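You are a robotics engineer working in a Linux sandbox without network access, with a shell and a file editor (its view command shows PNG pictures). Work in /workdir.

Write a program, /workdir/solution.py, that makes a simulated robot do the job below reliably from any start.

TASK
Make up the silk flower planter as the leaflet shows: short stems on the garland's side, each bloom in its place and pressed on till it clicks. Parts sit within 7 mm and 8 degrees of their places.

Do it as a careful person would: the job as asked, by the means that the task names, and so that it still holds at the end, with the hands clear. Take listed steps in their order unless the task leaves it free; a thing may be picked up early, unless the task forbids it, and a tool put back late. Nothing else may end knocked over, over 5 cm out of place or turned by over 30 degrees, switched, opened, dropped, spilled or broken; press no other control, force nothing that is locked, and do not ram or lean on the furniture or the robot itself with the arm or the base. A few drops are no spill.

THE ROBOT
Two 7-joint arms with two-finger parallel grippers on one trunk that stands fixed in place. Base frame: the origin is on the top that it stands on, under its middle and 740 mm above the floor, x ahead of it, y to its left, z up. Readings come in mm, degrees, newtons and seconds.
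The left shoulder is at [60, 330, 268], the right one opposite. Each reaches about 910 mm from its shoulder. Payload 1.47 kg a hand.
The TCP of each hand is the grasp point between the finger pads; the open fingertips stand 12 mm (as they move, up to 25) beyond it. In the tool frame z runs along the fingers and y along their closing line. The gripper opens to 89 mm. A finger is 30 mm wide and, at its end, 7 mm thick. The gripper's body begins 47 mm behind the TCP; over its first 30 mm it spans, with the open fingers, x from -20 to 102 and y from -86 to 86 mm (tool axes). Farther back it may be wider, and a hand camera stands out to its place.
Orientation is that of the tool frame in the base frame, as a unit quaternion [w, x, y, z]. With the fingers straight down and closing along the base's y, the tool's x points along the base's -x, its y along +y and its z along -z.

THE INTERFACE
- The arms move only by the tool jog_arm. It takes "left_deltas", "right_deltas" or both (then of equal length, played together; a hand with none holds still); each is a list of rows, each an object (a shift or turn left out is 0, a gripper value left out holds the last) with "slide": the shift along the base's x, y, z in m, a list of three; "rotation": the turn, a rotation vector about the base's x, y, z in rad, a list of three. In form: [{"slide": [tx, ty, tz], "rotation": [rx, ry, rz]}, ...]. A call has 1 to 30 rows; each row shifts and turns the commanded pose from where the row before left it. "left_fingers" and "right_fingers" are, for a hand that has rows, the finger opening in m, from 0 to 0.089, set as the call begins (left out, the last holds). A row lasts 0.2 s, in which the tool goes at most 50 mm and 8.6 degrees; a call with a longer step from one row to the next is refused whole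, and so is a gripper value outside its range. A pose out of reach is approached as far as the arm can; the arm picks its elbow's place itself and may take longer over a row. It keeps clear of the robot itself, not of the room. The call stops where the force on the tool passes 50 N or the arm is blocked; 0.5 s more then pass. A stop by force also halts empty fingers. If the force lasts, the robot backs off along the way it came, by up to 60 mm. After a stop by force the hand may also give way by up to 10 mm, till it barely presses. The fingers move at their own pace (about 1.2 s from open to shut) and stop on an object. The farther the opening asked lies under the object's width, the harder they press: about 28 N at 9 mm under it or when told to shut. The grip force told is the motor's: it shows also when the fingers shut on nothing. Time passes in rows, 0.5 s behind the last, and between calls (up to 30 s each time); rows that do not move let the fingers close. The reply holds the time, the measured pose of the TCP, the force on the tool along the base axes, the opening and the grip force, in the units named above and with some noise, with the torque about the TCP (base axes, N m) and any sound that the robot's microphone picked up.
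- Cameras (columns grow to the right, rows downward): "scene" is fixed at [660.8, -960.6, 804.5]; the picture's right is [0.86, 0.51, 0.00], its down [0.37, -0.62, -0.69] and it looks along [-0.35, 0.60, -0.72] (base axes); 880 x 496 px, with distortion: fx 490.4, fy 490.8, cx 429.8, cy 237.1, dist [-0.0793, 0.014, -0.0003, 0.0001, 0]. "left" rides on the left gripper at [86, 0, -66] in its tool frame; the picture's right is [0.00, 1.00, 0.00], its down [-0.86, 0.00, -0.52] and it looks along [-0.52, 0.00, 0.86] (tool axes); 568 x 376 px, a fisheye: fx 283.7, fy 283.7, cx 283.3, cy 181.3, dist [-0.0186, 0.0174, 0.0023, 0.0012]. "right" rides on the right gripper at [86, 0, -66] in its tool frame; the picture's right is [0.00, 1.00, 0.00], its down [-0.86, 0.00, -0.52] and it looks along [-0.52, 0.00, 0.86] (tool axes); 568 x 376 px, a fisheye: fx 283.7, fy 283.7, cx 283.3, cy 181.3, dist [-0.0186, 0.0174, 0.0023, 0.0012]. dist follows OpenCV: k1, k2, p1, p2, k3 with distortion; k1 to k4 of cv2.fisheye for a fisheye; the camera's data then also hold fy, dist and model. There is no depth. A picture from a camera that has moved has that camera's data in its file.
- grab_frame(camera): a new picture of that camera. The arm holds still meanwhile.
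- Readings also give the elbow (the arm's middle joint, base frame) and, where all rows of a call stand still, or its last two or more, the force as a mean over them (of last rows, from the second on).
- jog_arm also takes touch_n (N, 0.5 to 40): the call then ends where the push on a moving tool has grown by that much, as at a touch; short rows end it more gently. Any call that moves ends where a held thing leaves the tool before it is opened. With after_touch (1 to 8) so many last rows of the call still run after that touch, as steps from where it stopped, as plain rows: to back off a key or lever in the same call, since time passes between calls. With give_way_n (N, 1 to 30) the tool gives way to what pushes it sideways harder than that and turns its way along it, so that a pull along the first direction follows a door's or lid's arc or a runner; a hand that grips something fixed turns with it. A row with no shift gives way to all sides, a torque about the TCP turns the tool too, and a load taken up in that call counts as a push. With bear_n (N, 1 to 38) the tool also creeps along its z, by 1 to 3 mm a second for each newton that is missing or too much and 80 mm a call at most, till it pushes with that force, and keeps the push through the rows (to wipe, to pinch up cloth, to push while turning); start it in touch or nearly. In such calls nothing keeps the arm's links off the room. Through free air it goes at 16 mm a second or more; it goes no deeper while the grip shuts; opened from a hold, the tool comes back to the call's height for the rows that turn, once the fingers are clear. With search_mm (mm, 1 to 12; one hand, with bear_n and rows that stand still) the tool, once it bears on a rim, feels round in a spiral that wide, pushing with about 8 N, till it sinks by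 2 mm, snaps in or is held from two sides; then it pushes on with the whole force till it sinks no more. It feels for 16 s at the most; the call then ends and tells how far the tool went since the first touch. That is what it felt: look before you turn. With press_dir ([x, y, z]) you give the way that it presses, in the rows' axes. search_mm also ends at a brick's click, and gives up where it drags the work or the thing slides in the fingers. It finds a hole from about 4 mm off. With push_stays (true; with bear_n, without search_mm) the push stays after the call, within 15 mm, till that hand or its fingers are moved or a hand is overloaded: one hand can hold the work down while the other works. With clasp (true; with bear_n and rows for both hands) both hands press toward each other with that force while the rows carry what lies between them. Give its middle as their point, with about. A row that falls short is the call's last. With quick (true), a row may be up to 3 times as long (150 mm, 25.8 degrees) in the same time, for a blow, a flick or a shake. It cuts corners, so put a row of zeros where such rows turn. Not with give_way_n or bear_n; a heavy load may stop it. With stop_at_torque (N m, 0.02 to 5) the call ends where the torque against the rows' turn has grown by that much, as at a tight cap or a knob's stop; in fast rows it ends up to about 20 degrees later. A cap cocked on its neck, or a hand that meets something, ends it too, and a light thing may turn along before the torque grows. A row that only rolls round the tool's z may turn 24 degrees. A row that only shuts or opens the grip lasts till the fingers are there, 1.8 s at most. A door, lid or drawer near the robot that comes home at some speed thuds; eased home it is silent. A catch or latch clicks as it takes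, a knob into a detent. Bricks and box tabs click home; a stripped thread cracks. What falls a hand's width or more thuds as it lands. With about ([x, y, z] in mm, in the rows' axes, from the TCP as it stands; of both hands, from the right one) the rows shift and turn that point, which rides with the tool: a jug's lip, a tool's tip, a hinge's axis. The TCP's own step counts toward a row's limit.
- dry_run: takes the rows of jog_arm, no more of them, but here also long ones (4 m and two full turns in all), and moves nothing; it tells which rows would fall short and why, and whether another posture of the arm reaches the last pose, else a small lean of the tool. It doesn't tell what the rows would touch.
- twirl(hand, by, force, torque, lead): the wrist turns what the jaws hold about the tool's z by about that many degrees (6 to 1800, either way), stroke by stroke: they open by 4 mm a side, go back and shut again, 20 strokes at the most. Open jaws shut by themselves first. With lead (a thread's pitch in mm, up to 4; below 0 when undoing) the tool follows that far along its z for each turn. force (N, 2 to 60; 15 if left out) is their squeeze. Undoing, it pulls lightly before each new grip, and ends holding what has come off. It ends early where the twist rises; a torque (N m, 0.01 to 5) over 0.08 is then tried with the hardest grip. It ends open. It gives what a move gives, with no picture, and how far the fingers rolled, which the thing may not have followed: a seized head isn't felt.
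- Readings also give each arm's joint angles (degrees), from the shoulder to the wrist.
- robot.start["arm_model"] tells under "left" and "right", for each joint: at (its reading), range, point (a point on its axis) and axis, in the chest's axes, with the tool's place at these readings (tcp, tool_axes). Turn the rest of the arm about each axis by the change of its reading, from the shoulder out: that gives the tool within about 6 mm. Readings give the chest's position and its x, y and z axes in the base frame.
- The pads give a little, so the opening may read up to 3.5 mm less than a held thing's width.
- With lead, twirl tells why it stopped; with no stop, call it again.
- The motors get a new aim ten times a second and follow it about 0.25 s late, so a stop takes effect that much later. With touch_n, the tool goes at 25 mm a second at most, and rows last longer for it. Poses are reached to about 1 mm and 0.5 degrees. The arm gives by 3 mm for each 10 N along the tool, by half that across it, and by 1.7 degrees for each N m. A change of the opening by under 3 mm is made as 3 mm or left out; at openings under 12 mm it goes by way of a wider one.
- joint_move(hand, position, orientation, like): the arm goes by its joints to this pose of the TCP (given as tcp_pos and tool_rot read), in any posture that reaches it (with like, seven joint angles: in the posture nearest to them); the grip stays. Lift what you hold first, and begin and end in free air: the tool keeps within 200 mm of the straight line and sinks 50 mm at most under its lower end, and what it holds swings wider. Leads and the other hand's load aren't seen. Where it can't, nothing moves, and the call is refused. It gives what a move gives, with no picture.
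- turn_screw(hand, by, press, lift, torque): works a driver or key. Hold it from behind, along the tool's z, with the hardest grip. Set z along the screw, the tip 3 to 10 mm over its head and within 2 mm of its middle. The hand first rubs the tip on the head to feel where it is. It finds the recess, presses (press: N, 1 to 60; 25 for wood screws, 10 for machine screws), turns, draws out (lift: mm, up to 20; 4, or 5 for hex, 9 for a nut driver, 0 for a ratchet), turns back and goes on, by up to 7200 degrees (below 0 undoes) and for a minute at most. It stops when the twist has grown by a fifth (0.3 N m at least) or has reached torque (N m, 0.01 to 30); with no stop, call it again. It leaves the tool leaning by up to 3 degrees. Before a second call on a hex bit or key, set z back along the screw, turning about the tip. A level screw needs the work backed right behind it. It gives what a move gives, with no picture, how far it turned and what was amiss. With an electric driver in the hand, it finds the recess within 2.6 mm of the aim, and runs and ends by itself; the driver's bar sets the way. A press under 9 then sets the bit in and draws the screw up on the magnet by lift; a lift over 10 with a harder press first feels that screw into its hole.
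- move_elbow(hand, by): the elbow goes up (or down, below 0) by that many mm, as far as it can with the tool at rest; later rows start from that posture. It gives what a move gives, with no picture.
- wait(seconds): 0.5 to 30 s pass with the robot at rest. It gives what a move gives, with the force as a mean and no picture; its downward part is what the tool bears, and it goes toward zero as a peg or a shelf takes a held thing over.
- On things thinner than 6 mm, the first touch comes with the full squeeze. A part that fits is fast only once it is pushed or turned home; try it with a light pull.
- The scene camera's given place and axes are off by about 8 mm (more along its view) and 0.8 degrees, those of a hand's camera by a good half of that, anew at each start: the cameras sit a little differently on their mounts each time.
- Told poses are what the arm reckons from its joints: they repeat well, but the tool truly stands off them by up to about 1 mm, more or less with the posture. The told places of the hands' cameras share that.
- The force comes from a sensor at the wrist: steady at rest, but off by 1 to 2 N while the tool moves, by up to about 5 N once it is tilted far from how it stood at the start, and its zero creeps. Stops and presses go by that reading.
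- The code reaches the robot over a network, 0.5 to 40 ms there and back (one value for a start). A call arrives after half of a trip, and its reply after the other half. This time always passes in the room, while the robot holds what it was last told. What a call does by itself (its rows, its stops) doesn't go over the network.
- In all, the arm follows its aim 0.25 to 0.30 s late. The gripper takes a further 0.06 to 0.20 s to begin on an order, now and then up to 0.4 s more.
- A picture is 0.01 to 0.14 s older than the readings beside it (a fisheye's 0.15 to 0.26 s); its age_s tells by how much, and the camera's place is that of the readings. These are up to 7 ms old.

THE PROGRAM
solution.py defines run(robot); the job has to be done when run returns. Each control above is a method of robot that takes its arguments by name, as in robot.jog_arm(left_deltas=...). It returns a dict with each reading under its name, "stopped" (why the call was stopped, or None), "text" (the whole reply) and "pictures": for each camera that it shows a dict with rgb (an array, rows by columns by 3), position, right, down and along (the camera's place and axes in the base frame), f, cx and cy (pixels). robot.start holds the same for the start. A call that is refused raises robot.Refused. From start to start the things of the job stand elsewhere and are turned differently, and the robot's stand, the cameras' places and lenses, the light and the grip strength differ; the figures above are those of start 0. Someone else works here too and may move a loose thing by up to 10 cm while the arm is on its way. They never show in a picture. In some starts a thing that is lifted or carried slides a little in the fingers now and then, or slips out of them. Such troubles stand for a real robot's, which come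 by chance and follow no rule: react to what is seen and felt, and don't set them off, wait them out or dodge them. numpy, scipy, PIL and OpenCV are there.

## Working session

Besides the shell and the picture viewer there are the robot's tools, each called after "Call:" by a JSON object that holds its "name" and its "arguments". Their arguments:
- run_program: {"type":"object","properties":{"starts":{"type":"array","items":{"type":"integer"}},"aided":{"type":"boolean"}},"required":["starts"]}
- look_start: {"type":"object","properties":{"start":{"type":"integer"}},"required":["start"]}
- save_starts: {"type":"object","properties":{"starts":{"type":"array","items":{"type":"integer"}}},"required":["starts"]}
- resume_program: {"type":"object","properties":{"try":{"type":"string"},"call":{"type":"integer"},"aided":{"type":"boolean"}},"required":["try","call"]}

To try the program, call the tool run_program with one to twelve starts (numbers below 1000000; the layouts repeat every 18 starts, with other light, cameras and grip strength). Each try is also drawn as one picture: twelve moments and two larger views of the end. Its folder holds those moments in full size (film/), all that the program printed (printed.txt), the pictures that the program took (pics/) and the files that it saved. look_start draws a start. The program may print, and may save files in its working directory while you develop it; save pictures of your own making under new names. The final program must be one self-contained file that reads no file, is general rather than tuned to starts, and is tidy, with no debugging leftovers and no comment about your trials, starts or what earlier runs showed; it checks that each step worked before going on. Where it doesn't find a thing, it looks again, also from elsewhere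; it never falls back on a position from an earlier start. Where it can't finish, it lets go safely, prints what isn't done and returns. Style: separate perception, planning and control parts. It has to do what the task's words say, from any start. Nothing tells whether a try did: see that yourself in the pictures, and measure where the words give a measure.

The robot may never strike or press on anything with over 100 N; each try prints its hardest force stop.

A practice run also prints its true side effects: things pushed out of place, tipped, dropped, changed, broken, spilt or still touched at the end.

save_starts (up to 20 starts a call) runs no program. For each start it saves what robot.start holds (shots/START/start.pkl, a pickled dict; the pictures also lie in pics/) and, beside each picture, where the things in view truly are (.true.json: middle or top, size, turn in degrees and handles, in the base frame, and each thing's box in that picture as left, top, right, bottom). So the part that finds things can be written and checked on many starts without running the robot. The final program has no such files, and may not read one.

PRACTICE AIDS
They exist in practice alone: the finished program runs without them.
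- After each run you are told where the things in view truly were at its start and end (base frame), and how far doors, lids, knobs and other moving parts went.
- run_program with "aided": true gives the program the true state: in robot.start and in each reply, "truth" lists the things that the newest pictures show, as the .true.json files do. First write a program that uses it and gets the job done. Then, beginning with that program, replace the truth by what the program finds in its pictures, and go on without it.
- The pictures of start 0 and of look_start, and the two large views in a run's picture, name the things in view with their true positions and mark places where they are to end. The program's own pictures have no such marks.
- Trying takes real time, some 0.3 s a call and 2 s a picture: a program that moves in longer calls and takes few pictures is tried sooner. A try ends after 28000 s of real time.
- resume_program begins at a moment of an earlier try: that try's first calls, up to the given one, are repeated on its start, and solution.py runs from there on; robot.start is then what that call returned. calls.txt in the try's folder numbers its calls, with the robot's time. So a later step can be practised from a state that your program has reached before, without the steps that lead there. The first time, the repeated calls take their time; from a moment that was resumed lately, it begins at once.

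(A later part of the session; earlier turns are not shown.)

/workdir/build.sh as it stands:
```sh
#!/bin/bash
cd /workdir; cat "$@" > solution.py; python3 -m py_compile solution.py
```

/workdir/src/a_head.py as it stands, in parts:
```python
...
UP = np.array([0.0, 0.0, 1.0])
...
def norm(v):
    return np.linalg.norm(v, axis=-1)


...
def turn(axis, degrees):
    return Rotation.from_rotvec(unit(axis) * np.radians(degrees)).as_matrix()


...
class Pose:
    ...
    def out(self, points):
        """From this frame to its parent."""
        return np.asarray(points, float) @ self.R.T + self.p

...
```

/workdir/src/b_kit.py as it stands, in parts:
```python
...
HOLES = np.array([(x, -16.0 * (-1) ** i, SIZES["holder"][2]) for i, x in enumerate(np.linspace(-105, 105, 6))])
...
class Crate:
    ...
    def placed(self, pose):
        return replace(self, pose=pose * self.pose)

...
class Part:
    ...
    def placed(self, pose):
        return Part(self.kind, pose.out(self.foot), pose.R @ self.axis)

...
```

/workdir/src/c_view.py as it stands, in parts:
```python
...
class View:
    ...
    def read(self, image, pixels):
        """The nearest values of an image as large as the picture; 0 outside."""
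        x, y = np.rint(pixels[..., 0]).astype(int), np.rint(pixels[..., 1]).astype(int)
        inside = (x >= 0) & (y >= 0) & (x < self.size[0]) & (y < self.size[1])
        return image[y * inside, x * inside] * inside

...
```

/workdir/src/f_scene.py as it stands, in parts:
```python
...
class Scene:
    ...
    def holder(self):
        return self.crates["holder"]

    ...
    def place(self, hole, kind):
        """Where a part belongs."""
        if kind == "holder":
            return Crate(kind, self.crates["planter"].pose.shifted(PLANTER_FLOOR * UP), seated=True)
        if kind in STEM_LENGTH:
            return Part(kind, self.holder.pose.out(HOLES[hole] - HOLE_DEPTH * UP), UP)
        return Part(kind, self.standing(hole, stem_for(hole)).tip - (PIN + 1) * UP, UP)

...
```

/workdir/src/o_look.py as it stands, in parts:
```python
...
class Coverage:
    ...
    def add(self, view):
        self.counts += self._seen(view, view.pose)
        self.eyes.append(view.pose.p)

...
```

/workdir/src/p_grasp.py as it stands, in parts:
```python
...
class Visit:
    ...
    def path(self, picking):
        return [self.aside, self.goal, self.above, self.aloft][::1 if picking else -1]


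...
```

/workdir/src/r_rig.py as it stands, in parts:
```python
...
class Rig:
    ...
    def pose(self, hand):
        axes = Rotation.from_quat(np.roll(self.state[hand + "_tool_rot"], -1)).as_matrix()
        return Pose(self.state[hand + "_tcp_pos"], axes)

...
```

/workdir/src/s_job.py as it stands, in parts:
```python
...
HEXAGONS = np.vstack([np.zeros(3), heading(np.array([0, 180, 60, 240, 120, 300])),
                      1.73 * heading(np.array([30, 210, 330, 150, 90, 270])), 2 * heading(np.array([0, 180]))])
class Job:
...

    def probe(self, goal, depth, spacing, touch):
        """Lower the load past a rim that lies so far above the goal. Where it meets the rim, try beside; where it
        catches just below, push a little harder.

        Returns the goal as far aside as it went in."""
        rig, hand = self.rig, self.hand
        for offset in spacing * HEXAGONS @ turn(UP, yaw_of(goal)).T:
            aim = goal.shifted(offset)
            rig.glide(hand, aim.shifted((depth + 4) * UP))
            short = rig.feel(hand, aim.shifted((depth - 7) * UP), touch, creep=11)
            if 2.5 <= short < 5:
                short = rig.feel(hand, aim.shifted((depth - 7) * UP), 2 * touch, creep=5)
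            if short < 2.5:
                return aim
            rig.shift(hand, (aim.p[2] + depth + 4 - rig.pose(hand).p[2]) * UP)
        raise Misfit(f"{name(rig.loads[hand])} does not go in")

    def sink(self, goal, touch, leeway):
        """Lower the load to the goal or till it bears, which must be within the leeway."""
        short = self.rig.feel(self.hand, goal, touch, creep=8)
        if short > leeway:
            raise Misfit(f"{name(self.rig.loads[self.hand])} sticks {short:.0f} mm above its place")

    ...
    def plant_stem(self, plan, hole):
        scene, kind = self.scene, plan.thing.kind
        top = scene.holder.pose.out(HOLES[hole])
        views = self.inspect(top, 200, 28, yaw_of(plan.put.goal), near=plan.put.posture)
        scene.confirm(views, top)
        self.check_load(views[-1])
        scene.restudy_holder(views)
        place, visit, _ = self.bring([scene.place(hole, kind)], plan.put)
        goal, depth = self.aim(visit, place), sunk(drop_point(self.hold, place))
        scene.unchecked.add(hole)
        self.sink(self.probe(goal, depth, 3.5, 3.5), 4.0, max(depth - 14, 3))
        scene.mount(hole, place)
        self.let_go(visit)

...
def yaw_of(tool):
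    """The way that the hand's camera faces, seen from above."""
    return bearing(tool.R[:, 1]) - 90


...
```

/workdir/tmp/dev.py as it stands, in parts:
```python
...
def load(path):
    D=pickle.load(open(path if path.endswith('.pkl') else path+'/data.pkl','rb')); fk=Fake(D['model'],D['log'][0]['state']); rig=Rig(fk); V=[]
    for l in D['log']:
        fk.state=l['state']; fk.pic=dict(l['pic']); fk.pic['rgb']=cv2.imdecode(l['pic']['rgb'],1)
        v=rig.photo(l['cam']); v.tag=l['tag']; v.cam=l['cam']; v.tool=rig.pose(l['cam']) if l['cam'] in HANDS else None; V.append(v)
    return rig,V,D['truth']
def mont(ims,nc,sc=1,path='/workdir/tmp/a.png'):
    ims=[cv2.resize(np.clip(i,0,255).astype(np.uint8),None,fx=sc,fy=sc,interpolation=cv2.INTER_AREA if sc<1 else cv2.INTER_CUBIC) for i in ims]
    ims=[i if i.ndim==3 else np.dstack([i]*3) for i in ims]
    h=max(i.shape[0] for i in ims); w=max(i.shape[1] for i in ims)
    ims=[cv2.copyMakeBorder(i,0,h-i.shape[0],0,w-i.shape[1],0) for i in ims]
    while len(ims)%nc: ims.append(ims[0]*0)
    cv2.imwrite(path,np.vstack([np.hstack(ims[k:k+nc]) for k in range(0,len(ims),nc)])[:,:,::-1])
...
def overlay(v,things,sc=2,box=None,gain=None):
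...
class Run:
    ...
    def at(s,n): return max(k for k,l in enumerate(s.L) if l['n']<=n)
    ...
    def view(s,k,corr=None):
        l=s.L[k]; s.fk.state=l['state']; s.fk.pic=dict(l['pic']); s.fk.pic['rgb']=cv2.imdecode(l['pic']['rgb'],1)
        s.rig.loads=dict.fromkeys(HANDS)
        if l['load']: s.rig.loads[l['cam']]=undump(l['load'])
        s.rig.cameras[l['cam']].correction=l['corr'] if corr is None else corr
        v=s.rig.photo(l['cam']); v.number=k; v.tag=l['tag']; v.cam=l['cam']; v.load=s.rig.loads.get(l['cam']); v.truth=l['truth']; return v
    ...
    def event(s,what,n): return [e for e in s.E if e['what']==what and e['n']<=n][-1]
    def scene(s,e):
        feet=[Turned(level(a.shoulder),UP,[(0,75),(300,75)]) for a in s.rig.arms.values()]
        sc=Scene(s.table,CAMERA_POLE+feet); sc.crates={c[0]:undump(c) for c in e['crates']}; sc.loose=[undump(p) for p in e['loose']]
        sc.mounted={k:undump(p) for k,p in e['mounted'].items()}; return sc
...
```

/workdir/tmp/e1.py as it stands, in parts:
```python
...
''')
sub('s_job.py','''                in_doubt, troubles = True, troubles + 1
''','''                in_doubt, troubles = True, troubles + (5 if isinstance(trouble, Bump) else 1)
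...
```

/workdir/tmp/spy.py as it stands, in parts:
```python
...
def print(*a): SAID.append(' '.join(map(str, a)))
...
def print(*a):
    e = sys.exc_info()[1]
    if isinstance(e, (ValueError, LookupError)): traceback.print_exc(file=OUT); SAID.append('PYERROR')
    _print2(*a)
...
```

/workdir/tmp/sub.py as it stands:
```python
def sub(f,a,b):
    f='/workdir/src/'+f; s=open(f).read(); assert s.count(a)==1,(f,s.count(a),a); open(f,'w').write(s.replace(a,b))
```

```bash
cd /workdir && sed -n 68,84p runs/057_start138/log.txt | cut -c1-220; cat tmp/dev.py
```

```text
[275  446s c 68] PLAN left short [679.9 527.5  16.8] -> [348.2 279.7  86.8] mount True cost 15+34+47 open 26
[283  463s c 68] restudy short moved [-0.  -0.1 -0.8] 
[289  478s c 70]    jog 9 [661.6 529.6  33.4] F [ 0.2 -0.6 -0.1] w 25.5 0.0  
[290  480s c 70]    jog 1 [661.6 529.6  33.4] F [ 0.1 -0.7 -0.1] w 8.0 28.1  
[292  484s c 70] picked left short [679.9 527.5  16.1] -> [348.2 279.7  86.8] mount True cost 15+34+47 open 26 w 8.0
[300  493s c 70] load dfoot [ 1.4  0.2 -0.4] dang 1.9 | 
[300  493s c 70] holder 
[304  500s c 71] load dfoot [-0.2 -0.1  0.1] dang 0.2 | 
[305  502s c 71]    jog 1 [342.7 299.8 122. ] F [ 0.  -0.9 -0.7] w 8.0 28.0  
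[306  503s c 71]    jog 9 [342.5 300.  117.8] F [ 0.1 -0.4 -0.1] w 8.0 28.4 stopped in row 6 (left hand): the force on the tool changed by as much 
[307  504s c 71]    jog 1 [342.4 299.9 121.9] F [ 0.  -0.8 -0.9] w 8.0 28.2  
[308  505s c 71]    jog 1 [343.9 296.8 121.7] F [ 0.2 -0.7 -0.8] w 8.0 28.0  
[309  507s c 71]    jog 9 [344.5 296.8 117.2] F [ 0.  -0.4  0.2] w 8.0 28.2 stopped in row 8 (left hand): the force on the tool changed by as much 
[310  508s c 71]    jog 1 [344.4 296.7 121.6] F [ 0.  -0.6 -0.8] w 8.0 27.7  
[311  508s c 71]    jog 1 [341.8 303.5 122.8] F [ 0.  -0.6 -0.8] w 8.0 27.9  
[312  510s c 71]    jog 9 [342.2 303.2 117.5] F [ 0.2 -0.6 -0.4] w 8.0 27.6 stopped in row 6 (left hand): the force on the tool changed by as much 
[313  511s c 71]    jog 1 [341.9 303.3 121.5] F [ 0.1 -0.8 -0.7] w 8.0 27.9  
import sys,pickle,glob,time,os
SRC=sorted(glob.glob('/workdir/src/*.py'))
for f in SRC: exec(compile(open(f).read(),f,'exec'))
np.set_printoptions(suppress=True,precision=2,linewidth=200)
class Fake:
    def __init__(s,model,state): s.start=dict(state,arm_model=model)
    def wait(s,seconds): return s.state
    def grab_frame(s,camera): return {'pictures':{camera:s.pic}}
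def load(path):
    D=pickle.load(open(path if path.endswith('.pkl') else path+'/data.pkl','rb')); fk=Fake(D['model'],D['log'][0]['state']); rig=Rig(fk); V=[]
    for l in D['log']:
        fk.state=l['state']; fk.pic=dict(l['pic']); fk.pic['rgb']=cv2.imdecode(l['pic']['rgb'],1)
        v=rig.photo(l['cam']); v.tag=l['tag']; v.cam=l['cam']; v.tool=rig.pose(l['cam']) if l['cam'] in HANDS else None; V.append(v)
    return rig,V,D['truth']
def mont(ims,nc,sc=1,path='/workdir/tmp/a.png'):
    ims=[cv2.resize(np.clip(i,0,255).astype(np.uint8),None,fx=sc,fy=sc,interpolation=cv2.INTER_AREA if sc<1 else cv2.INTER_CUBIC) for i in ims]
    ims=[i if i.ndim==3 else np.dstack([i]*3) for i in ims]
    h=max(i.shape[0] for i in ims); w=max(i.shape[1] for i in ims)
    ims=[cv2.copyMakeBorder(i,0,h-i.shape[0],0,w-i.shape[1],0) for i in ims]
    while len(ims)%nc: ims.append(ims[0]*0)
    cv2.imwrite(path,np.vstack([np.hstack(ims[k:k+nc]) for k in range(0,len(ims),nc)])[:,:,::-1])
def tpart(t):
    ax=heading(t['yaw'])*np.sin(np.radians(t['tilt']))+UP*np.cos(np.radians(t['tilt']))
    kind=t['name'].split()[0]; p=Part(kind,np.zeros(3),ax); c=np.array(t['centre'],float)
    if p.is_stem and t['tilt']>45: c=c+3*UP
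    p.foot=c-ax*p.length/2; return p
PAL=np.zeros((256,3)); 
for b,c in ((TABLE,(110,150,200)),(WHITE,(255,255,255)),(WOOD,(220,160,90)),(OLIVE,(130,160,40)),(GREEN,(0,130,30)),(RED,(230,0,0)),(YELLOW,(255,240,0)),(PURPLE,(150,0,220))): PAL[b]=c
RUNS=['014_start0','015_start7','015_start5','015_start9','015_start12','015_start13','015_start14']
def calibrated(r):
    rig,V,T=load('/workdir/runs/'+r); table=find_table(V[0]); S=[v for v in V if v.tag=='survey']
    for v in S: v.renew()
    h=find_crate('holder',S,table,least=0.5); C=[v for v in V if v.tag in('survey','calib')]
    for reach in (18,5):
        for cam in [rig.cameras[k] for k in HANDS if k!=V[1].cam]+[V[1].camera]: h,n=fit_holes(h,[v for v in C if v.camera is cam],[cam],reach)
        for v in V: v.renew()
    return rig,V,T,table,h

def report(found,T,name):
    left=[t for t in T if t['name'].endswith(name)]; seen=[]
    for t in left:
        if all(norm(np.array(t['centre'])-u['centre'])>3 for u in seen): seen.append(t)
    for p in found:
        c=p.at(p.length/2); t=min(seen,key=lambda t:norm(c-tpart(t).at(tpart(t).length/2))) if seen else None
        if t is None or norm(c-t['centre'])>25: print('    EXTRA',p.kind,c,getattr(p,'dbg','')); continue
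        q=tpart(t); seen.remove(t); e=c-q.at(q.length/2); a=angle_between(p.axis,q.axis)
        if p.is_stem and t['tilt'] in ((86,69,91,93) if q.kind=='long' else (83,)): a=abs(p.lean-t['tilt'])
        bad=(p.is_stem and (p.kind!=q.kind or a>4)) or norm(e)>7.5
        print('    BAD' if bad else '    ok ',p.kind,q.kind,'tilt',t['tilt'],e.round(1),round(a,1),getattr(p,'dbg',''))
    for t in seen: print('    MISSED',t['name'],t['centre'],t['tilt'])
def overlay(v,things,sc=2,box=None,gain=None):
    im=v.rgb*(gain or min(2.2,235/np.percentile(v.rgb,98)))
    im=cv2.resize(np.clip(im,0,255).astype(np.uint8),None,fx=sc,fy=sc,interpolation=cv2.INTER_CUBIC)
    for t in things:
        P,N,k=silhouette(v.pose.p,[s.corners() for s,_,_ in t.pieces()],4 if isinstance(t,Crate) else 1.5)
        for x,y in (v.pixels(P)+0.5)*sc-0.5:
            if 0<=x<im.shape[1]-1 and 0<=y<im.shape[0]-1: im[int(y+.5),int(x+.5)]=(255,0,255)
    if box is not None:
        c=((v.pixels(box[0])+.5)*sc).astype(int); h=box[1]; im=cv2.copyMakeBorder(im,2*h,2*h,2*h,2*h,0); c=np.clip(c,-h,[im.shape[1]-3*h,im.shape[0]-3*h])
        im=im[c[1]+h:c[1]+3*h,c[0]+h:c[0]+3*h]
    return im

def undump(d):
    return Crate(d[0],Pose(d[1],d[2]),bool(d[3] if len(d)>3 else d[0]=='holder' and abs(d[1][2]-8)<4)) if d[0] in SIZES or d[0]=='leaflet' else Part(*d)
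class Run:
    def __init__(s,name):
        s.D=D=pickle.load(open(glob.glob('/workdir/runs/'+name+'/data.pkl')[0],'rb')); s.L=D['log']; s.E=D['events']
        s.fk=Fake(D['model'],s.L[0]['state']); s.rig=Rig(s.fk); t=D['table']; s.table=Table(Pose(t[0],t[1]),t[2],t[3],10.); s.cache={}
        for k,l in enumerate(s.L):
            if len(s.rig.cameras[l['cam']].table_tints)<7: s.view(k)
        s.cache={}
    def at(s,n): return max(k for k,l in enumerate(s.L) if l['n']<=n)
    def corr(s,k,cam):
        return next((l['corr'] for l in s.L[k:] if l['cam']==cam),None)
    def view(s,k,corr=None):
        l=s.L[k]; s.fk.state=l['state']; s.fk.pic=dict(l['pic']); s.fk.pic['rgb']=cv2.imdecode(l['pic']['rgb'],1)
        s.rig.loads=dict.fromkeys(HANDS)
        if l['load']: s.rig.loads[l['cam']]=undump(l['load'])
        s.rig.cameras[l['cam']].correction=l['corr'] if corr is None else corr
        v=s.rig.photo(l['cam']); v.number=k; v.tag=l['tag']; v.cam=l['cam']; v.load=s.rig.loads.get(l['cam']); v.truth=l['truth']; return v
    def views(s,ks,last=None):
        last=max(ks)+1 if last is None else last
        def c(k):
            x=s.corr(last,s.L[k]['cam']); return [l['corr'] for l in s.L if l['cam']==s.L[k]['cam']][-1] if x is None else x
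        return [s.view(k,c(k)) for k in ks]
    def event(s,what,n): return [e for e in s.E if e['what']==what and e['n']<=n][-1]
    def scene(s,e):
        feet=[Turned(level(a.shoulder),UP,[(0,75),(300,75)]) for a in s.rig.arms.values()]
        sc=Scene(s.table,CAMERA_POLE+feet); sc.crates={c[0]:undump(c) for c in e['crates']}; sc.loose=[undump(p) for p in e['loose']]
        sc.mounted={k:undump(p) for k,p in e['mounted'].items()}; return sc
def zoom(v,things,at,h=150,sc=2,gain=None): return overlay(v,things,sc,(at,h),gain)
```

```bash
cd /workdir && cat src/d_fit.py
```

```text
RANGE = 640.0


def shown(views, points, walls=(), grow=0):
    """The colour classes that each view shows at the points, and within so many pixels of them."""
    table = np.zeros((len(views), *points.shape[:-1]), np.uint8)
    for row, view in zip(table, views):
        classes = view.classes
        for axis in (0, 1):
            classes = np.bitwise_or.reduce([np.roll(classes, by, axis) for by in range(-grow, grow + 1)])
        row[...] = view.read(classes * (view.classes > 0), view.pixels(points)) * (norm(points - view.pose.p) < RANGE)
        if walls:
            row[row > 0] *= ~view.behind(points[row > 0], walls)
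    return table


def votes(classes, colours, against=BACKGROUND):
    """For each point, how many views show one of the colours there and how many show that it isn't."""
    return (classes & colours > 0).sum(0), ((classes & colours == 0) & (classes & against > 0)).sum(0)


def silhouette(eye, pieces, spacing):
    """Points along the joint outline of convex pieces (each given by its corners) as seen from the eye,
    the ways that lead out of it there, and the number of each point's piece."""
    middle = np.vstack(pieces).mean(0)
    frame = Pose(eye, axes_from(middle - eye, (0.48, 0.6, 0.64)))
    if min(frame.into(corners)[:, 2].min() for corners in pieces) < 10:
        return np.zeros((0, 3)), np.zeros((0, 3)), np.zeros(0, int)

    def flattened(points):
        local = frame.into(points)
        return local[:, :2] / local[:, 2:] * norm(middle - eye)

    rows, rims = [], []
    for number, corners in enumerate(pieces):
        flat = flattened(corners)
        ring = cv2.convexHull(flat.astype(np.float32), returnPoints=False)[:, 0]
        ring = np.append(ring, ring[0])
        travelled = np.concatenate([[0], np.cumsum(norm(np.diff(flat[ring], axis=0)) + 1e-6)])
        at = np.interp(np.arange(spacing / 2, travelled[-1], spacing), travelled, np.arange(len(ring)))
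        a, b = corners[ring[at.astype(int)]], corners[ring[at.astype(int) + 1]]
        rows.append(np.column_stack([a + (at % 1)[:, None] * (b - a), b - a, np.full(len(at), number)]))
        rims.append(flat[ring])
    rows = np.vstack(rows)
    points, numbers = rows[:, :3], rows[:, 6].astype(int)
    normals = unit(np.cross(rows[:, 3:6], points - eye))
    beside, outer = flattened(points + 1.5 * normals), np.ones(len(points), bool)
    for rim in rims:
        run, offset = np.diff(rim, axis=0), beside[:, None] - rim[:-1]
        outer &= np.any(run[:, 0] * offset[..., 1] < run[:, 1] * offset[..., 0], 1)
    return points[outer], normals[outer], numbers[outer]


def edges(view, points, normals, colours, reach):
    """How far out along the normals the colours end (nan where they don't), and the size of a pixel there."""
    pixel = norm(points - view.pose.p) / view.focal[0]
    half = int(min(2 * reach / pixel.min(), 60)) + 7
    offsets = np.arange(-half, half + 1) * pixel[:, None] / 2
    pixels = view.pixels(points[:, None] + offsets[..., None] * normals[:, None])
    classes = view.read(view.classes, pixels)
    inside = classes & colours[:, None] > 0
    outside = (classes > 0) & ~inside
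    k = np.arange(3, 2 * half - 4)
    ends = inside[:, k] & inside[:, k - 2] & ~inside[:, k + 1] & outside[:, k + 2] & outside[:, k + 4]
    at = k[np.argmin(np.where(ends, np.abs(k - half), np.inf), 1)]
    rows = np.arange(len(points))[:, None]
    profile = view.colours(pixels[rows, at[:, None] + np.arange(-3, 5)])
    contrast = profile[:, :1] - profile[:, -1:]
    share = ((profile - profile[:, -1:]) * contrast).sum(-1) / ((contrast ** 2).sum(-1) + 1e-6)
    found = offsets[rows[:, 0], at] + (np.clip(share, 0, 1).sum(1) - 3.5) * pixel / 2
    return np.where(ends.any(1), found, np.nan), pixel


def outline_offsets(thing, views, walls, reach):
    """Rows of point, normal, offset of the edge found there, and its uncertainty, over all outlines in view."""
    solids, colours, exactness = zip(*thing.pieces())
    pieces, colours, exactness = [solid.corners() for solid in solids], np.array(colours), np.array(exactness)
    probes = np.vstack([corners[::max(len(corners) // 8, 1)] for corners in pieces] + [thing.middle])
    rows = [np.zeros((0, 8))]
    for view in views:
        if norm(thing.middle - view.pose.p) > RANGE or not view.read(view.classes, view.pixels(probes)).any():
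            continue
        spacing = 8.0 if isinstance(thing, Crate) else min(norm(thing.middle - view.pose.p) / 75, 2.5)
        points, normals, numbers = silhouette(view.pose.p, pieces, spacing)
        clear = ~view.behind(points, walls)
        for out in (-1.5, 2.5):
            clear &= view.read(view.classes, view.pixels(points + out * normals)) > 0
        if clear.any():
            points, normals, numbers = points[clear], normals[clear], numbers[clear]
            offsets, pixel = edges(view, points, normals, colours[numbers], reach)
            rows.append(np.column_stack([points, normals, offsets, np.hypot(exactness[numbers], 0.5 * pixel)]))
    return np.vstack(rows)


ON_TABLE = (20, 20, 1e-3, 1e-3, 1e-3, 10)
ANYHOW = (10, 10, 10, 15, 15, 15)


def effects(rows, pose):
    """How far the outline's points move out for each mm and degree that it is moved along and about the pose's axes."""
    points, normals = rows[:, :3], rows[:, 3:6]
    return np.column_stack([normals @ pose.R, np.radians(np.cross(points - pose.p, normals) @ pose.R)])


def robust_step(J, offsets, sigma, reach, doubt, moved):
    """The step that explains most of the offsets, for unknowns that have already been moved within their doubt."""
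    prior, step = np.diag(1.0 / np.square(doubt)), np.zeros(len(doubt))
    for tolerance in (reach / 2, reach / 3, reach / 5, reach / 8):
        weights = 0.2 / sigma ** 2 / (1 + ((offsets - J @ step) / np.maximum(1.5 * sigma, tolerance)) ** 2)
        step = np.linalg.solve(J.T * weights @ J + prior, J.T @ (weights * offsets) - prior @ moved)
    return step


def fit(thing, views, walls=(), doubt=ANYHOW, pivot=None, reaches=(8, 5, 3, 2)):
    """The thing moved till its outlines meet the edges in the pictures, and the share of them that then do.

    Its place is in doubt by so many mm and degrees along and about the pivot's axes. Blur may make it look
    thicker or thinner all round, which is fitted along with them."""
    pivot = pivot or Pose(thing.middle)
    moved, share = np.zeros(7), 0.0
    for reach in reaches:
        now = pivot.nudged(moved[:6])
        rows = outline_offsets(thing.placed(now * pivot.inverse()), views, walls, reach)
        found = rows[np.isfinite(rows[:, 6])]
        if len(found) < 12:
            return thing, 0.0
        J = np.column_stack([effects(found, now), np.ones(len(found))])
        offsets, sigma = found[:, 6] - moved[6], found[:, 7]
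        step = robust_step(J, offsets, sigma, reach, [*doubt, 0.3], moved)
        moved += step
        left = offsets - J @ step + moved[6] - np.clip(moved[6], -0.5, 0.5)
        share = (np.abs(left) < 2.5 * sigma).sum() / (len(rows) + 10)
    return thing.placed(pivot.nudged(moved[:6]) * pivot.inverse()), share


def fit_camera(views, things):
    """Correct the views' camera by the outlines of things whose places are known. Returns how many points tell."""
    camera, found = views[0].camera, []
    doubt = np.concatenate([camera.DOUBT] + [(0.8, 0.8, 0.8, 0.5, 0.5, 0.5)] * len(things))
    for reach in (12, 7, 4, 2.5):
        blocks, found = [], []
        for (number, thing), view in itertools.product(enumerate(things, 1), views):
            walls = [wall for crate in things if isinstance(crate, Crate) and crate is not thing
                     for wall in crate.walls()]
            rows = outline_offsets(thing, [view], walls, reach)
            found.append(rows[np.isfinite(rows[:, 6])])
            blocks.append(np.zeros((len(found[-1]), len(doubt))))
            blocks[-1][:, :6] = -effects(found[-1], view.pose)
            blocks[-1][:, 6 * number:6 * number + 6] = effects(found[-1], Pose(thing.middle))
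        found, moved = np.vstack(found), np.pad(camera.correction, (0, len(doubt) - 6))
        step = robust_step(np.vstack(blocks), found[:, 6], found[:, 7], reach, doubt, moved)
        camera.correct(camera.correction + step[:6])
    return len(found)


def rectangle_matches(evidence, step, inside, outside, yaws):
    """The best places (score, cell, yaw) for a rectangle on evidence of 1 with its rim on evidence of -1."""
    radius = int(np.abs(outside).max() * 1.25 / step) + 2
    offsets = grid(*[np.arange(-radius, radius + 1) * step] * 2, [0])[:, :, 0]
    scores = []
    for yaw in yaws:
        x, y, _ = np.moveaxis(offsets @ turn(UP, yaw), -1, 0)
        within, rim = ((x > x0) & (x < x1) & (y > y0) & (y < y1) for x0, x1, y0, y1 in (inside, outside))
        kernel = within / within.sum() - (rim & ~within) / (rim & ~within).sum()
        scores.append(cv2.filter2D(evidence, -1, kernel / 2, borderType=cv2.BORDER_CONSTANT))
    best = np.max(scores, 0)
    peaks = np.argwhere((best == ndimage.maximum_filter(best, 17)) & (best > 0.4))
    matches = [(best[i, j], (i, j), yaws[np.argmax([score[i, j] for score in scores])]) for i, j in peaks]
    return sorted(matches, reverse=True)[:3]


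def find_crate(kind, views, table, walls=(), floor=0.0, least=0.95):
    """A crate, by its outline in the views laid together at the height of its top; None if it isn't seen."""
    if kind == "leaflet":
        height, x, yaws = 0.0, LEAFLET[0] / 2, range(-90, 90, 3)
        inside, outside = (-x, x, 0, 60), (-x - 25, x + 25, -25, 60)
    else:
        height, x, y, yaws = floor + SIZES[kind][2], SIZES[kind][0] / 2, SIZES[kind][1] / 2, range(0, 180, 3)
        inside, outside = (-x, x, -y, y), (-x - 14, x + 14, -y - 14, y + 14)
    cells = table.points(5.0, [height])[:, :, 0]
    yes, no = votes(shown(views, cells, walls), {"planter": WHITE, "holder": OLIVE}.get(kind, COLOURS[kind]),
                    TABLE if kind == "planter" else BACKGROUND)
    found = []
    for score, cell, yaw in rectangle_matches((yes - 3 * no) / np.maximum(yes + 3 * no, 1), 5.0, inside, outside, yaws):
        crate = Crate(kind, Pose(level(cells[cell]) + floor * UP, table.frame.R @ turn(UP, yaw)), floor > 0)
        crate, share = fit(crate, views, walls, ON_TABLE, reaches=(12, 6, 3))
        found.append((score + share, crate))
    worth, crate = max(found, key=lambda pair: pair[0], default=(0, None))
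    return crate if worth > least else None


def find_holes(view, holder, reach):
    """The holder's empty holes that show in the view: their numbers and pixels."""
    numbers, pixels = [], []
    offsets = grid(*[np.arange(-reach - 9, reach + 9.1, 0.5)] * 2, [0])[:, :, 0] @ holder.pose.R.T
    for number, hole in enumerate(holder.pose.out(HOLES)):
        sight = view.pose.p - hole
        if norm(sight) > 520 or angle_between(sight, holder.pose.R[:, 2]) > 66:
            continue
        patch = view.pixels(hole + offsets)
        light, classes = view.colours(patch)[..., 1], view.read(view.classes, patch)
        if (classes == OLIVE).mean() < 0.3:
            continue
        top = ndimage.grey_closing(ndimage.gaussian_filter(light, 1.5), 35) + 1
        blobs, count = ndimage.label(light < 0.55 * top)
        spots = []
        for label in range(1, count + 1):
            blob = blobs == label
            if not 30 < blob.sum() / 4 < 95:
                continue
            reach_out = ndimage.distance_transform_edt(~blob) / 2
            rim = (reach_out > 2.5) & (reach_out < 4)
            darkness = np.clip(0.85 - light / top, 0, 0.55) * (reach_out < 2)
            centre = np.tensordot(darkness, offsets, 2) / darkness.sum()
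            is_round = norm(offsets[blob] - centre).max() < 6.5
            if is_round and (classes[rim] == OLIVE).mean() > 0.75 and norm(centre) < reach:
                spots.append(centre)
        if spots:
            numbers.append(number)
            pixels.append(view.pixels(hole + min(spots, key=norm)))
    return numbers, np.array(pixels)


def fit_holes(holder, views, cameras=(), reach=6.0, doubt=ON_TABLE):
    """The holder placed by its holes, and how many were seen. The cameras named are corrected along with it."""
    sightings = [(view, *find_holes(view, holder, reach)) for view in views]
    sightings = [sighting for sighting in sightings if sighting[1]]
    count = sum(len(numbers) for _, numbers, _ in sightings)
    if not count:
        return holder, count
    top = Pose(SIZES["holder"][2] * UP)
    scale = np.concatenate([doubt] + [camera.DOUBT for camera in cameras])

    def pose_for(six):
        return (holder.pose * top).nudged(six) * top.inverse()

    def misses(x):
        corrections = dict(zip(cameras, (x * scale)[6:].reshape(-1, 6)))
        rows = [x]
        for view, numbers, pixels in sightings:
            eye = view.told.nudged(corrections.get(view.camera, view.camera.correction))
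            holes = pose_for((x * scale)[:6]).out(HOLES[numbers])
            sigma = 0.15 + 0.25 * view.focal[0] / norm(holes - eye.p)
            rows.append(((view.pixels(holes, eye) - pixels) / sigma[:, None]).ravel())
        return np.concatenate(rows)

    start = np.concatenate([np.zeros(6)] + [camera.correction for camera in cameras]) / scale
    found = optimize.least_squares(misses, start, loss="soft_l1", f_scale=2.0).x * scale
    for camera, correction in zip(cameras, found[6:].reshape(-1, 6)):
        camera.correct(correction)
    return replace(holder, pose=pose_for(found[:6])), count


def fit_rim(planter, views):
    """The planter placed by the bright top of its walls."""
    x, y, z = np.array(SIZES["planter"]) * [0.5, 0.5, 1] - [PLANTER_WALL / 2, PLANTER_WALL / 2, 0]
    marks = [(side * np.array([a, b, 0]) + z * UP, side * np.array(out)) for side in (-1, 1) for a, b, out in
             [(a, y, (0, 1, 0)) for a in np.linspace(8 - x, x - 8, 40)]
             + [(x, b, (1, 0, 0)) for b in np.linspace(8 - y, y - 8, 16)]]
    points, normals = np.array(marks, float).transpose(1, 0, 2)
    step, half = 0.25, int(PLANTER_WALL / 2 / 0.25)
    offsets = np.arange(-16, 16.1, step)
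    response = np.zeros((len(points), len(offsets)))
    for view in views:
        pixels = view.pixels(planter.pose.out(points[:, None] + offsets[:, None] * normals[:, None]))
        slope = ndimage.gaussian_filter1d(np.log(view.colours(pixels)[..., 0] + 6), 3, order=1)
        slope *= ndimage.minimum_filter1d(view.read(view.classes, pixels), 13) > 0
        response += np.roll(np.maximum(slope, 0), half, 1) + np.roll(np.maximum(-slope, 0), -half, 1)
    effect = np.column_stack([normals[:, :2], np.radians(np.cross(points, normals)[:, 2])])
    best = np.zeros(3)
    for spread in (1.0, 0.15):
        moves = best + spread * grid(*[np.linspace(-reach, reach, 17) for reach in (5, 5, 2)]).reshape(-1, 3)
        cells = np.rint((moves @ effect.T - offsets[0]) / step).astype(int)
        best = moves[np.argmax(response[np.arange(len(points)), cells].sum(1) - 1e-3 * norm(moves) ** 2)]
    return Crate("planter", planter.pose * upright((*best[:2], 0), best[2]))


def garland_side(planter, views, walls):
    """The views' votes for the garland being on the planter's +y wall, less those for its -y wall.

    Blue paint on a wall is one vote for it; a wall that shows plain from in front is half a vote for the other."""
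    total = 0.0
    for side, view in itertools.product((-1, 1), views):
        face = grid(np.arange(-90, 90), [side * (SIZES["planter"][1] / 2 + 0.3)], np.arange(12, 46))
        points = planter.pose.out(face.reshape(-1, 3))
        pixels, sight = view.pixels(points), view.pose.p - points.mean(0)
        clear = (view.read(view.classes, pixels) & (TABLE | PALE | PURPLE) > 0) & ~view.behind(points, walls)
        slant = angle_between(sight, side * planter.pose.R[:, 1])
        if clear.mean() > 0.5 and norm(sight) < 420 and slant < 76:
            blue = view.read(view.tint[..., 1], pixels)[clear]
            painted = (blue > np.median(blue) + 0.2).mean() > 0.04
            total += side * (1.0 if painted else -0.5 * (slant < 55))
    return total


def presence(thing, views, walls):
    """From -1 where the views show a thing not to be there to 1 where they show its colour; 0 if they don't tell."""
    against = TABLE if isinstance(thing, Crate) else BACKGROUND
    yes, no = votes(shown(views, thing.probes(), walls, grow=2), COLOURS[thing.kind], against)
    return (yes.sum() - no.sum()) / (yes.sum() + no.sum() + 6)
```

```bash
cd /workdir && cat > tmp/t138.py <<'EOF'
exec(open('/workdir/tmp/dev.py').read())
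R=Run('057_start138')
ks=[k for k,l in enumerate(R.L) if 292<l['n']<=305]+[R.at(349)]
print([(k,R.L[k]['n'],R.L[k]['tag']) for k in ks])
e=R.event('plan',300); sc=R.scene(e)
ims=[]
for k in ks:
    v=R.view(k); load=v.load.placed(v.tool)
    st=sc.place(2,'short')
    ims.append(overlay(v,[load,sc.holder],1))
    print(k, 'load in tool', v.load.foot, v.load.axis, 'world foot', load.foot, 'lean', load.lean)
print(sc.holder.pose.out(HOLES))
mont(ims,2,1.1)
EOF
python3 tmp/t138.py
```

```text
[(62, 297, 'plant_stem'), (63, 300, 'plant_stem'), (64, 304, 'bring'), (65, 349, 'put_loads_aside')]
62 load in tool [27.16 -0.04 44.74] [-0.82  0.   -0.57] world foot [344.11 332.72 184.38] lean 49.31341718235879
63 load in tool [27.16 -0.04 44.74] [-0.82  0.   -0.57] world foot [344.24 353.37 172.27] lean 37.2216815028
64 load in tool [28.58  0.16 44.32] [-0.84 -0.01 -0.55] world foot [348.67 279.25  83.09] lean 0.30226636431009735
65 load in tool [28.39  0.08 44.38] [-0.84 -0.01 -0.55] world foot [348.91 278.98 148.87] lean 0.05387899464080583
[[410.94 335.48  69.82]
 [400.83 283.66  69.81]
 [348.18 279.64  69.8 ]
 [338.08 227.82  69.79]
 [285.43 223.8   69.79]
 [275.33 171.98  69.78]]
```

View /workdir/tmp/a.png

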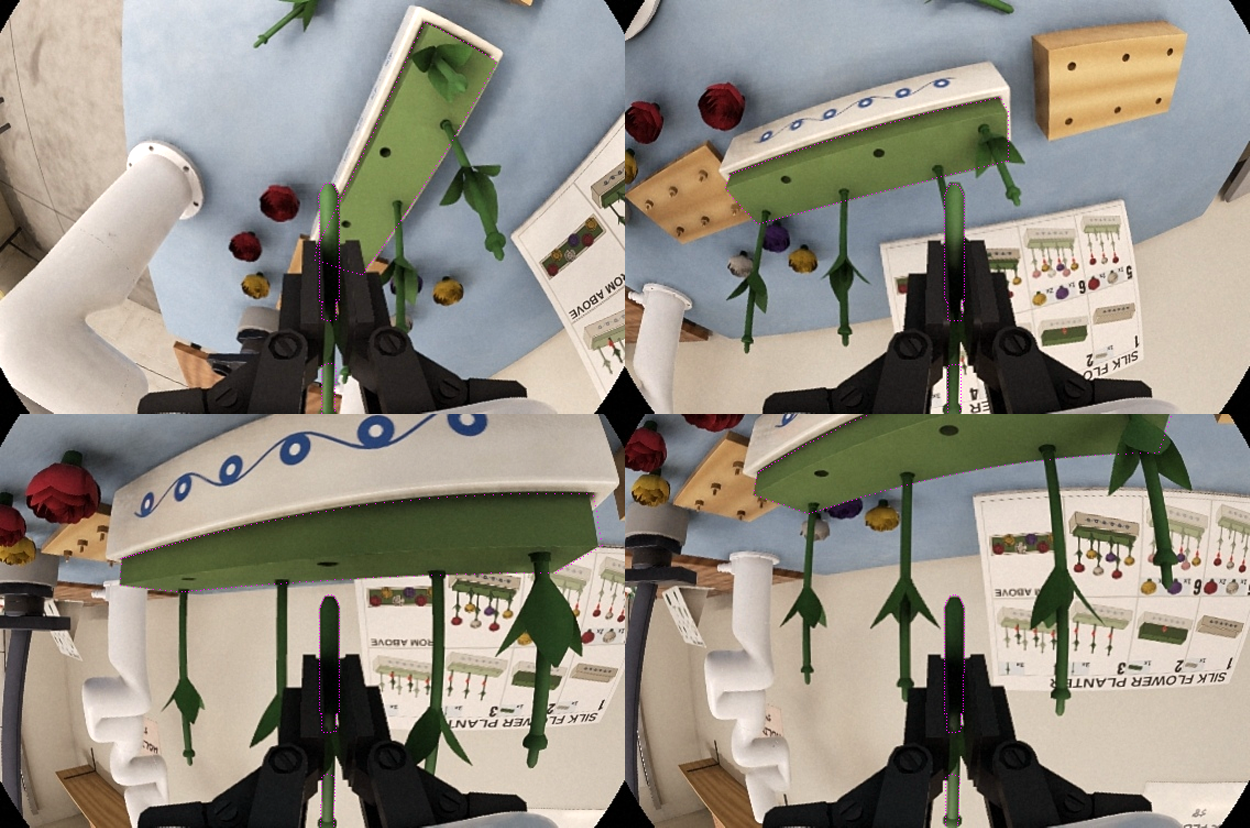

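```bash
cd /workdir && cat > tmp/e2.py <<'EOF'
import sys; sys.path.insert(0,'/workdir/tmp')
from sub import sub
sub('s_job.py','''    def probe(self, goal, depth, spacing, touch):
        """Lower the load past a rim that lies so far above the goal. Where it meets the rim, try beside; where it
        catches just below, push a little harder.

        Returns the goal as far aside as it went in."""
        rig, hand = self.rig, self.hand
        for offset in spacing * HEXAGONS @ turn(UP, yaw_of(goal)).T:
''','''    def probe(self, goal, depth, spacing, touch, edge=np.zeros(3)):
        """Lower the load past a rim that lies so far above the goal. Where it meets the rim, try beside, last of all
        toward an edge that it might pass by; where it catches just below, push a little harder.

        Returns the goal as far aside as it went in."""
        rig, hand = self.rig, self.hand
        offsets = spacing * HEXAGONS @ turn(UP, yaw_of(goal)).T
        for offset in sorted(offsets, key=lambda offset: round(norm(offset) + 2 * max(offset @ edge, 0), 1)):
''')
sub('s_job.py','''        scene.unchecked.add(hole)
        self.sink(self.probe(goal, depth, 3.5, 3.5), 4.0, max(depth - 14, 3))
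''','''        edge = scene.holder.pose.R[:, 1] * np.sign(HOLES[hole, 1])
        scene.unchecked.add(hole)
        self.sink(self.probe(goal, depth, 3.5, 3.5, edge), 4.0, max(depth - 14, 3))
''')
EOF
python3 tmp/e2.py; cat tmp/t125b.py; cat tmp/clean.py; cat > tmp/probe_stats.py <<'EOF'
import glob,re,numpy as np
for f in sorted(glob.glob('/workdir/runs/0[3-9]*/log.txt')):
    L=open(f).read().splitlines(); kind=None; tries=[]
    for l in L+['PLAN end']:
        m=re.search(r'picked (\w+) (\w+) ',l)
        if m or 'PLAN' in l or 'TROUBLE' in l:
            if kind in('long','short') and len(tries)>1: print(f.split('/')[3],kind,len(tries),'last-first',(tries[-1]-tries[0])[:2].round(1), l[l.find('TROUBLE'):][:50] if 'TROUBLE' in l else '')
            kind=m and m.group(2); tries=[]; prev=None
            continue
        m=re.search(r'jog (\d+) \[(.*?)\]',l)
        if m and kind:
            n=int(m.group(1)); p=np.array(m.group(2).split(),float)
            if n>=8 and prev==1: tries.append(p)
            prev=n
EOF
python3 tmp/probe_stats.py
```

```text
exec(open('/workdir/tmp/clean.py').read())
C=Clean('048',125)
V0=C.views(9,100,'left')
h=find_crate('holder',V0,C.table,least=0.5)
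for reach in (18,5): h,n=fit_holes(h,V0,[V0[0].camera],reach)
for a,b in ((962,998),):
    V=C.views(a,b,'left'); C.table=measure_table(C.table,V); print(C.table.low,C.table.high)
    sc=C.scene(); sc.garland_known=True
    for yaw in (-133,47):
        sc.crates={'holder':Crate('holder',upright((337,252,8),yaw),True)}
        if np.mean([presence(sc.place(k,stem_for(k)),V,sc.walls()) for k in range(6)])>0.7: break
    for k in range(6): sc.mount(k,sc.place(k,stem_for(k)))
    for st in STEPS[3:]:
        for k,kind in st.items():
            if kind!='purple': sc.mount(k,sc.place(k,kind))
    sc.take_stock(V); print(sc.unseen(),len(sc.mounted),[(p.kind,p.middle,round(p.lean)) for p in sc.loose])
    t=time.time(); pl=C.planner(sc).next_move('purple',sc.place(2,'purple')); print('  ->',pl and (pl.hand,pl.thing.kind,pl.mounting,round(pl.cost),pl.place.middle),round(time.time()-t))
b=sc.loose[0]; lf=sc.crates['leaflet']
print('wall',sc.table.high[1]-sc.table.frame.into(b.middle)[1],'in leaflet frame',lf.pose.into(b.middle),lf.solids()[0].distance(b.middle))
P=C.planner(sc)
for label,room in (('all',sc.room([b])),('no leaflet',sc.room([b,lf])),('no wall',sc.room([b])[2:])):
    for fam in holds(b,False):
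        n=[len(free_goals(room+KEEP_OUT,hand_spheres(h.opening),h.tool_poses(b))) for h in fam]
        vs=[visits(room,h,b,sunk(b)+14) for h in fam]
        v=sum(vs,[])
        print(label,round(np.degrees(np.arctan2(-fam[0].load.axis[0],-fam[0].load.axis[2]))),n,[len(x) for x in vs],[(x:=best_visit(s.among(room+[TABLE_TOP]),q,v,True)) and round(x.cost) for s,q in P.stations.values()])
W=C.views(896,896)+C.views(939,939)+C.views(962,1037)
W=[v for v in W if v.read(v.classes,v.pixels(b.middle))&(PURPLE|GREEN|OLIVE)][:6]
ims=[]
for v in W:
    im=overlay(v,[b],3); c=lf.solids()[0].corners()
    for i in range(8):
        for j in range(i):
            if bin(i^j).count('1')==1:
                for x,y in (v.pixels(np.linspace(c[i],c[j],150))*3).astype(int): cv2.circle(im,(int(x),int(y)),1,(255,0,0),-1)
    x,y=(v.pixels(b.middle)*3).astype(int); im=cv2.copyMakeBorder(im,300,300,300,300,0); ims.append(im[y+50:y+550,x+50:x+550])
mont(ims,3,1)
exec(open('/workdir/tmp/dev.py').read())
import json
from PIL import Image
def picture(f):
    pic=json.load(open(f.replace('.png','.json'))); pic['rgb']=np.asarray(Image.open(f).convert('RGB')); return pic
class Clean:
    def __init__(s,run,start):
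        s.dir=f'/workdir/runs/{run}_start{start}/pics/'
        s.start=pickle.load(open(f'/workdir/shots/{start}/start.pkl','rb'))
        s.rig=Rig(Fake(s.start['arm_model'],s.start))
        s.files=sorted(glob.glob(s.dir+'*.png'),key=lambda f:int(os.path.basename(f).split('_')[0]))
        s.num={int(os.path.basename(f).split('_')[0]):f for f in s.files}
        sc=[f for f in s.files if 'scene' in f]
        s.overview=View(picture(sc[0]),s.rig.cameras['scene'],POLE_SPHERES); s.table=find_table(s.overview)
    def view(s,n,opening=88):
        f=s.num[n]; cam=f.split('_')[-1][:-4]; pic=picture(f)
        axes=np.column_stack([pic['right'],pic['down'],pic['along']])
        tool=Pose(pic['position'],Rotation.from_matrix(axes).as_matrix())*HAND_EYE.inverse()
        g=placed_spheres(hand_spheres(opening),tool)+[0,0,0,2]
        arms=[np.column_stack([b.centres,b.radii+6]) for h in HANDS for b in s.rig.solids(h,0)[:1]]
        v=View(pic,s.rig.cameras[cam],np.vstack([POLE_SPHERES,g]+arms),None,g); v.tool=tool; v.number=n; v.cam=cam
        return v
    def views(s,a,b,cam=None):
        return [s.view(n) for n,f in s.num.items() if a<=n<=b and 'scene' not in f and (cam is None or cam in f)]
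    def scene(s):
        feet=[Turned(level(a),UP,[(0,75),(300,75)]) for a in s.rig.shoulders]
        return Scene(s.table,CAMERA_POLE+feet)
    def calibrate(s,V,floor=PLANTER_FLOOR):
        h=find_crate('holder',V,s.table,least=0.5,floor=floor)
        for cam in {v.camera for v in V}:
            for reach in (18,5): h2,n=fit_holes(h,[v for v in V if v.camera is cam],[cam],reach)
            print('calib',n,cam.correction)
    def planner(s,sc,order=('left','right')):
        st={}
        for h in order:
            st[h]=Space(s.rig.arms[h],hand_spheres(50),[],s.rig.solids(other(h))[:1]),s.rig.joints(h)
        return Planner(sc,st,[])
032_start48 long 2 last-first [0.3 3.3] 
032_start52 short 2 last-first [ 0.7 -3.7] 
032_start55 long 3 last-first [-0.3  2.6] 
033_start61 short 2 last-first [1.2 0.5] 
033_start63 short 14 last-first [-3.2  6.7] TROUBLE the short stem sticks 11 mm above its plac
033_start63 short 5 last-first [ 3.3 -0.6] 
033_start64 short 2 last-first [-2.4 -2.7] 
033_start69 long 3 last-first [ 0.6 -3.7] 
037_start86 short 2 last-first [-0.9 -3.3] TROUBLE the short stem sticks 6 mm above its place
037_start87 short 2 last-first [-0.6 -2.1] 
037_start89 short 2 last-first [ 0.3 -3.2] TROUBLE the short stem sticks 8 mm above its place
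037_start91 long 3 last-first [-0.3  3.4] TROUBLE the long stem sticks 17 mm above its place
037_start93 short 2 last-first [-1.2 -3.3] 
057_start138 short 14 last-first [ 1.6 -6.4] TROUBLE the short stem sticks 7 mm above its place
058_start145 long 3 last-first [-0.9  2.6] 
058_start145 short 4 last-first [-3.3  0.8] 
058_start151 long 3 last-first [ 0.2 -3.2] 
058_start151 short 14 last-first [ 1.7 -7.4] 
058_start152 short 6 last-first [-4.1 -1.9] 
058_start154 short 2 last-first [ 0.1 -3.3] TROUBLE the short stem sticks 9 mm above its place
058_start155 short 2 last-first [0.7 4.3] 
```

```bash
cd /workdir && ./build.sh src/*.py tmp/spy.py && for r in 057_start138 058_start151 058_start154 033_start63 037_start86 037_start89; do echo $r; grep "picked .* short" runs/$r/log.txt | cut -c1-150; done
```

```text
057_start138
[250  412s c 61] picked left short [419.5 554.8  17. ] -> [410.8 335.5  87.1] mount True cost 0+9+37 open 26 w 8.0
[292  484s c 70] picked left short [679.9 527.5  16.1] -> [348.2 279.7  86.8] mount True cost 15+34+47 open 26 w 8.0
[413  664s c 93] picked left short [437.1 601.5  11.7] -> [348.3 279.1  87. ] mount True cost 5+24+38 open 26 w 8.0
[451  728s c105] picked left short [345.1 410.3  16.6] -> [440.  611.   16.3] mount False cost 13+11+4 open 26 w 8.0
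[474  769s c110] picked left short [433.  620.7  11.5] -> [284.8 223.1  86.3] mount True cost 5+41+43 open 26 w 8.0
058_start151
[250  414s c 72] picked left short [675.3 282.2  17.1] -> [401.4 354.   87. ] mount True cost 10+5+38 open 26 w 8.0
[292  477s c 80] picked left short [392.9 520.4  16.1] -> [342.3 294.7  86.8] mount True cost 0+10+41 open 26 w 8.0
[371  592s c 90] picked right short [294.3 370.1  16.6] -> [281.9 234.8  87.6] mount True cost 10+15+89 open 26 w 8.0
058_start154
[251  404s c 70] picked left short [315.7 446.2  16.7] -> [403.3 353.5  86.9] mount True cost 0+9+34 open 26 w 8.0
[292  467s c 76] picked left short [701.4 390.3  10.7] -> [343.8 294.9  86.9] mount True cost 23+5+45 open 26 w 8.0
[378  599s c 98] picked left short [725.8 387.2  11.1] -> [343.7 294.8  86.7] mount True cost 13+12+38 open 26 w 8.0
[418  661s c107] picked left short [481.4 593.2  16.4] -> [283.9 235.7  86.8] mount True cost 10+7+50 open 26 w 8.0
033_start63
[261  421s c 44] picked right short [ 201.7 -151.3   66.1] -> [ 311.6 -293.2   86.9] mount True cost 70+3+5 open 26 w 6.1
[300  477s c 49] picked right short [111.6 -66.2  66.1] -> [ 280.8 -371.7   87. ] mount True cost 70+3+10 open 26 w 6.1
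[345  556s c 60] picked left short [ 141.4 -206.9   16.7] -> [249.5  96.   16.3] mount False cost 13+14+8 open 26 w 7.9
[370  606s c 64] picked right short [245.  105.5  11.2] -> [ 250.1 -449.5   87. ] mount True cost 13+11+35 open 26 w 7.9
[487  775s c 79] picked right short [ 417.7 -358.2   11.8] -> [ 250.6 -449.5   87.2] mount True cost 15+41+43 open 26 w 7.9
037_start86
[289  511s c 88] picked right short [ 252.3 -437.6   11.8] -> [ 475.8 -369.8   87.1] mount True cost 5+35+35 open 26 w 8.0
[330  575s c 94] picked right short [ 117.7 -162.    11.3] -> [ 416.2 -310.3   87. ] mount True cost 24+38+36 open 26 w 8.0
[372  648s c102] picked left short [ 201.6 -391.9   10.7] -> [ 357.  -251.4   86.9] mount True cost 23+21+42 open 26 w 8.0
[462  795s c116] picked right short [ 133.  -182.5   11.4] -> [ 357.5 -251.    87.1] mount True cost 13+22+33 open 26 w 8.0
037_start89
[211  344s c 35] picked left short [334.8 514.   16.3] -> [458.3 522.8  16.3] mount False cost 41+37+4 open 26 w 7.9
[312  512s c 57] picked left short [213.6 294.7  17. ] -> [394.2 341.2  86.9] mount True cost 0+15+38 open 26 w 7.9
[353  577s c 63] picked left short [626.7 415.6  17. ] -> [337.5 279.   86.8] mount True cost 5+27+43 open 26 w 7.9
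[489  793s c 88] picked left short [676.2 361.3  11.6] -> [338.  278.5  87.1] mount True cost 5+20+40 open 26 w 7.9
[529  883s c122] picked left short [488.3 557.7  11.3] -> [281.6 216.5  86.8] mount True cost 94+47+18 open 26 w 6.0
```

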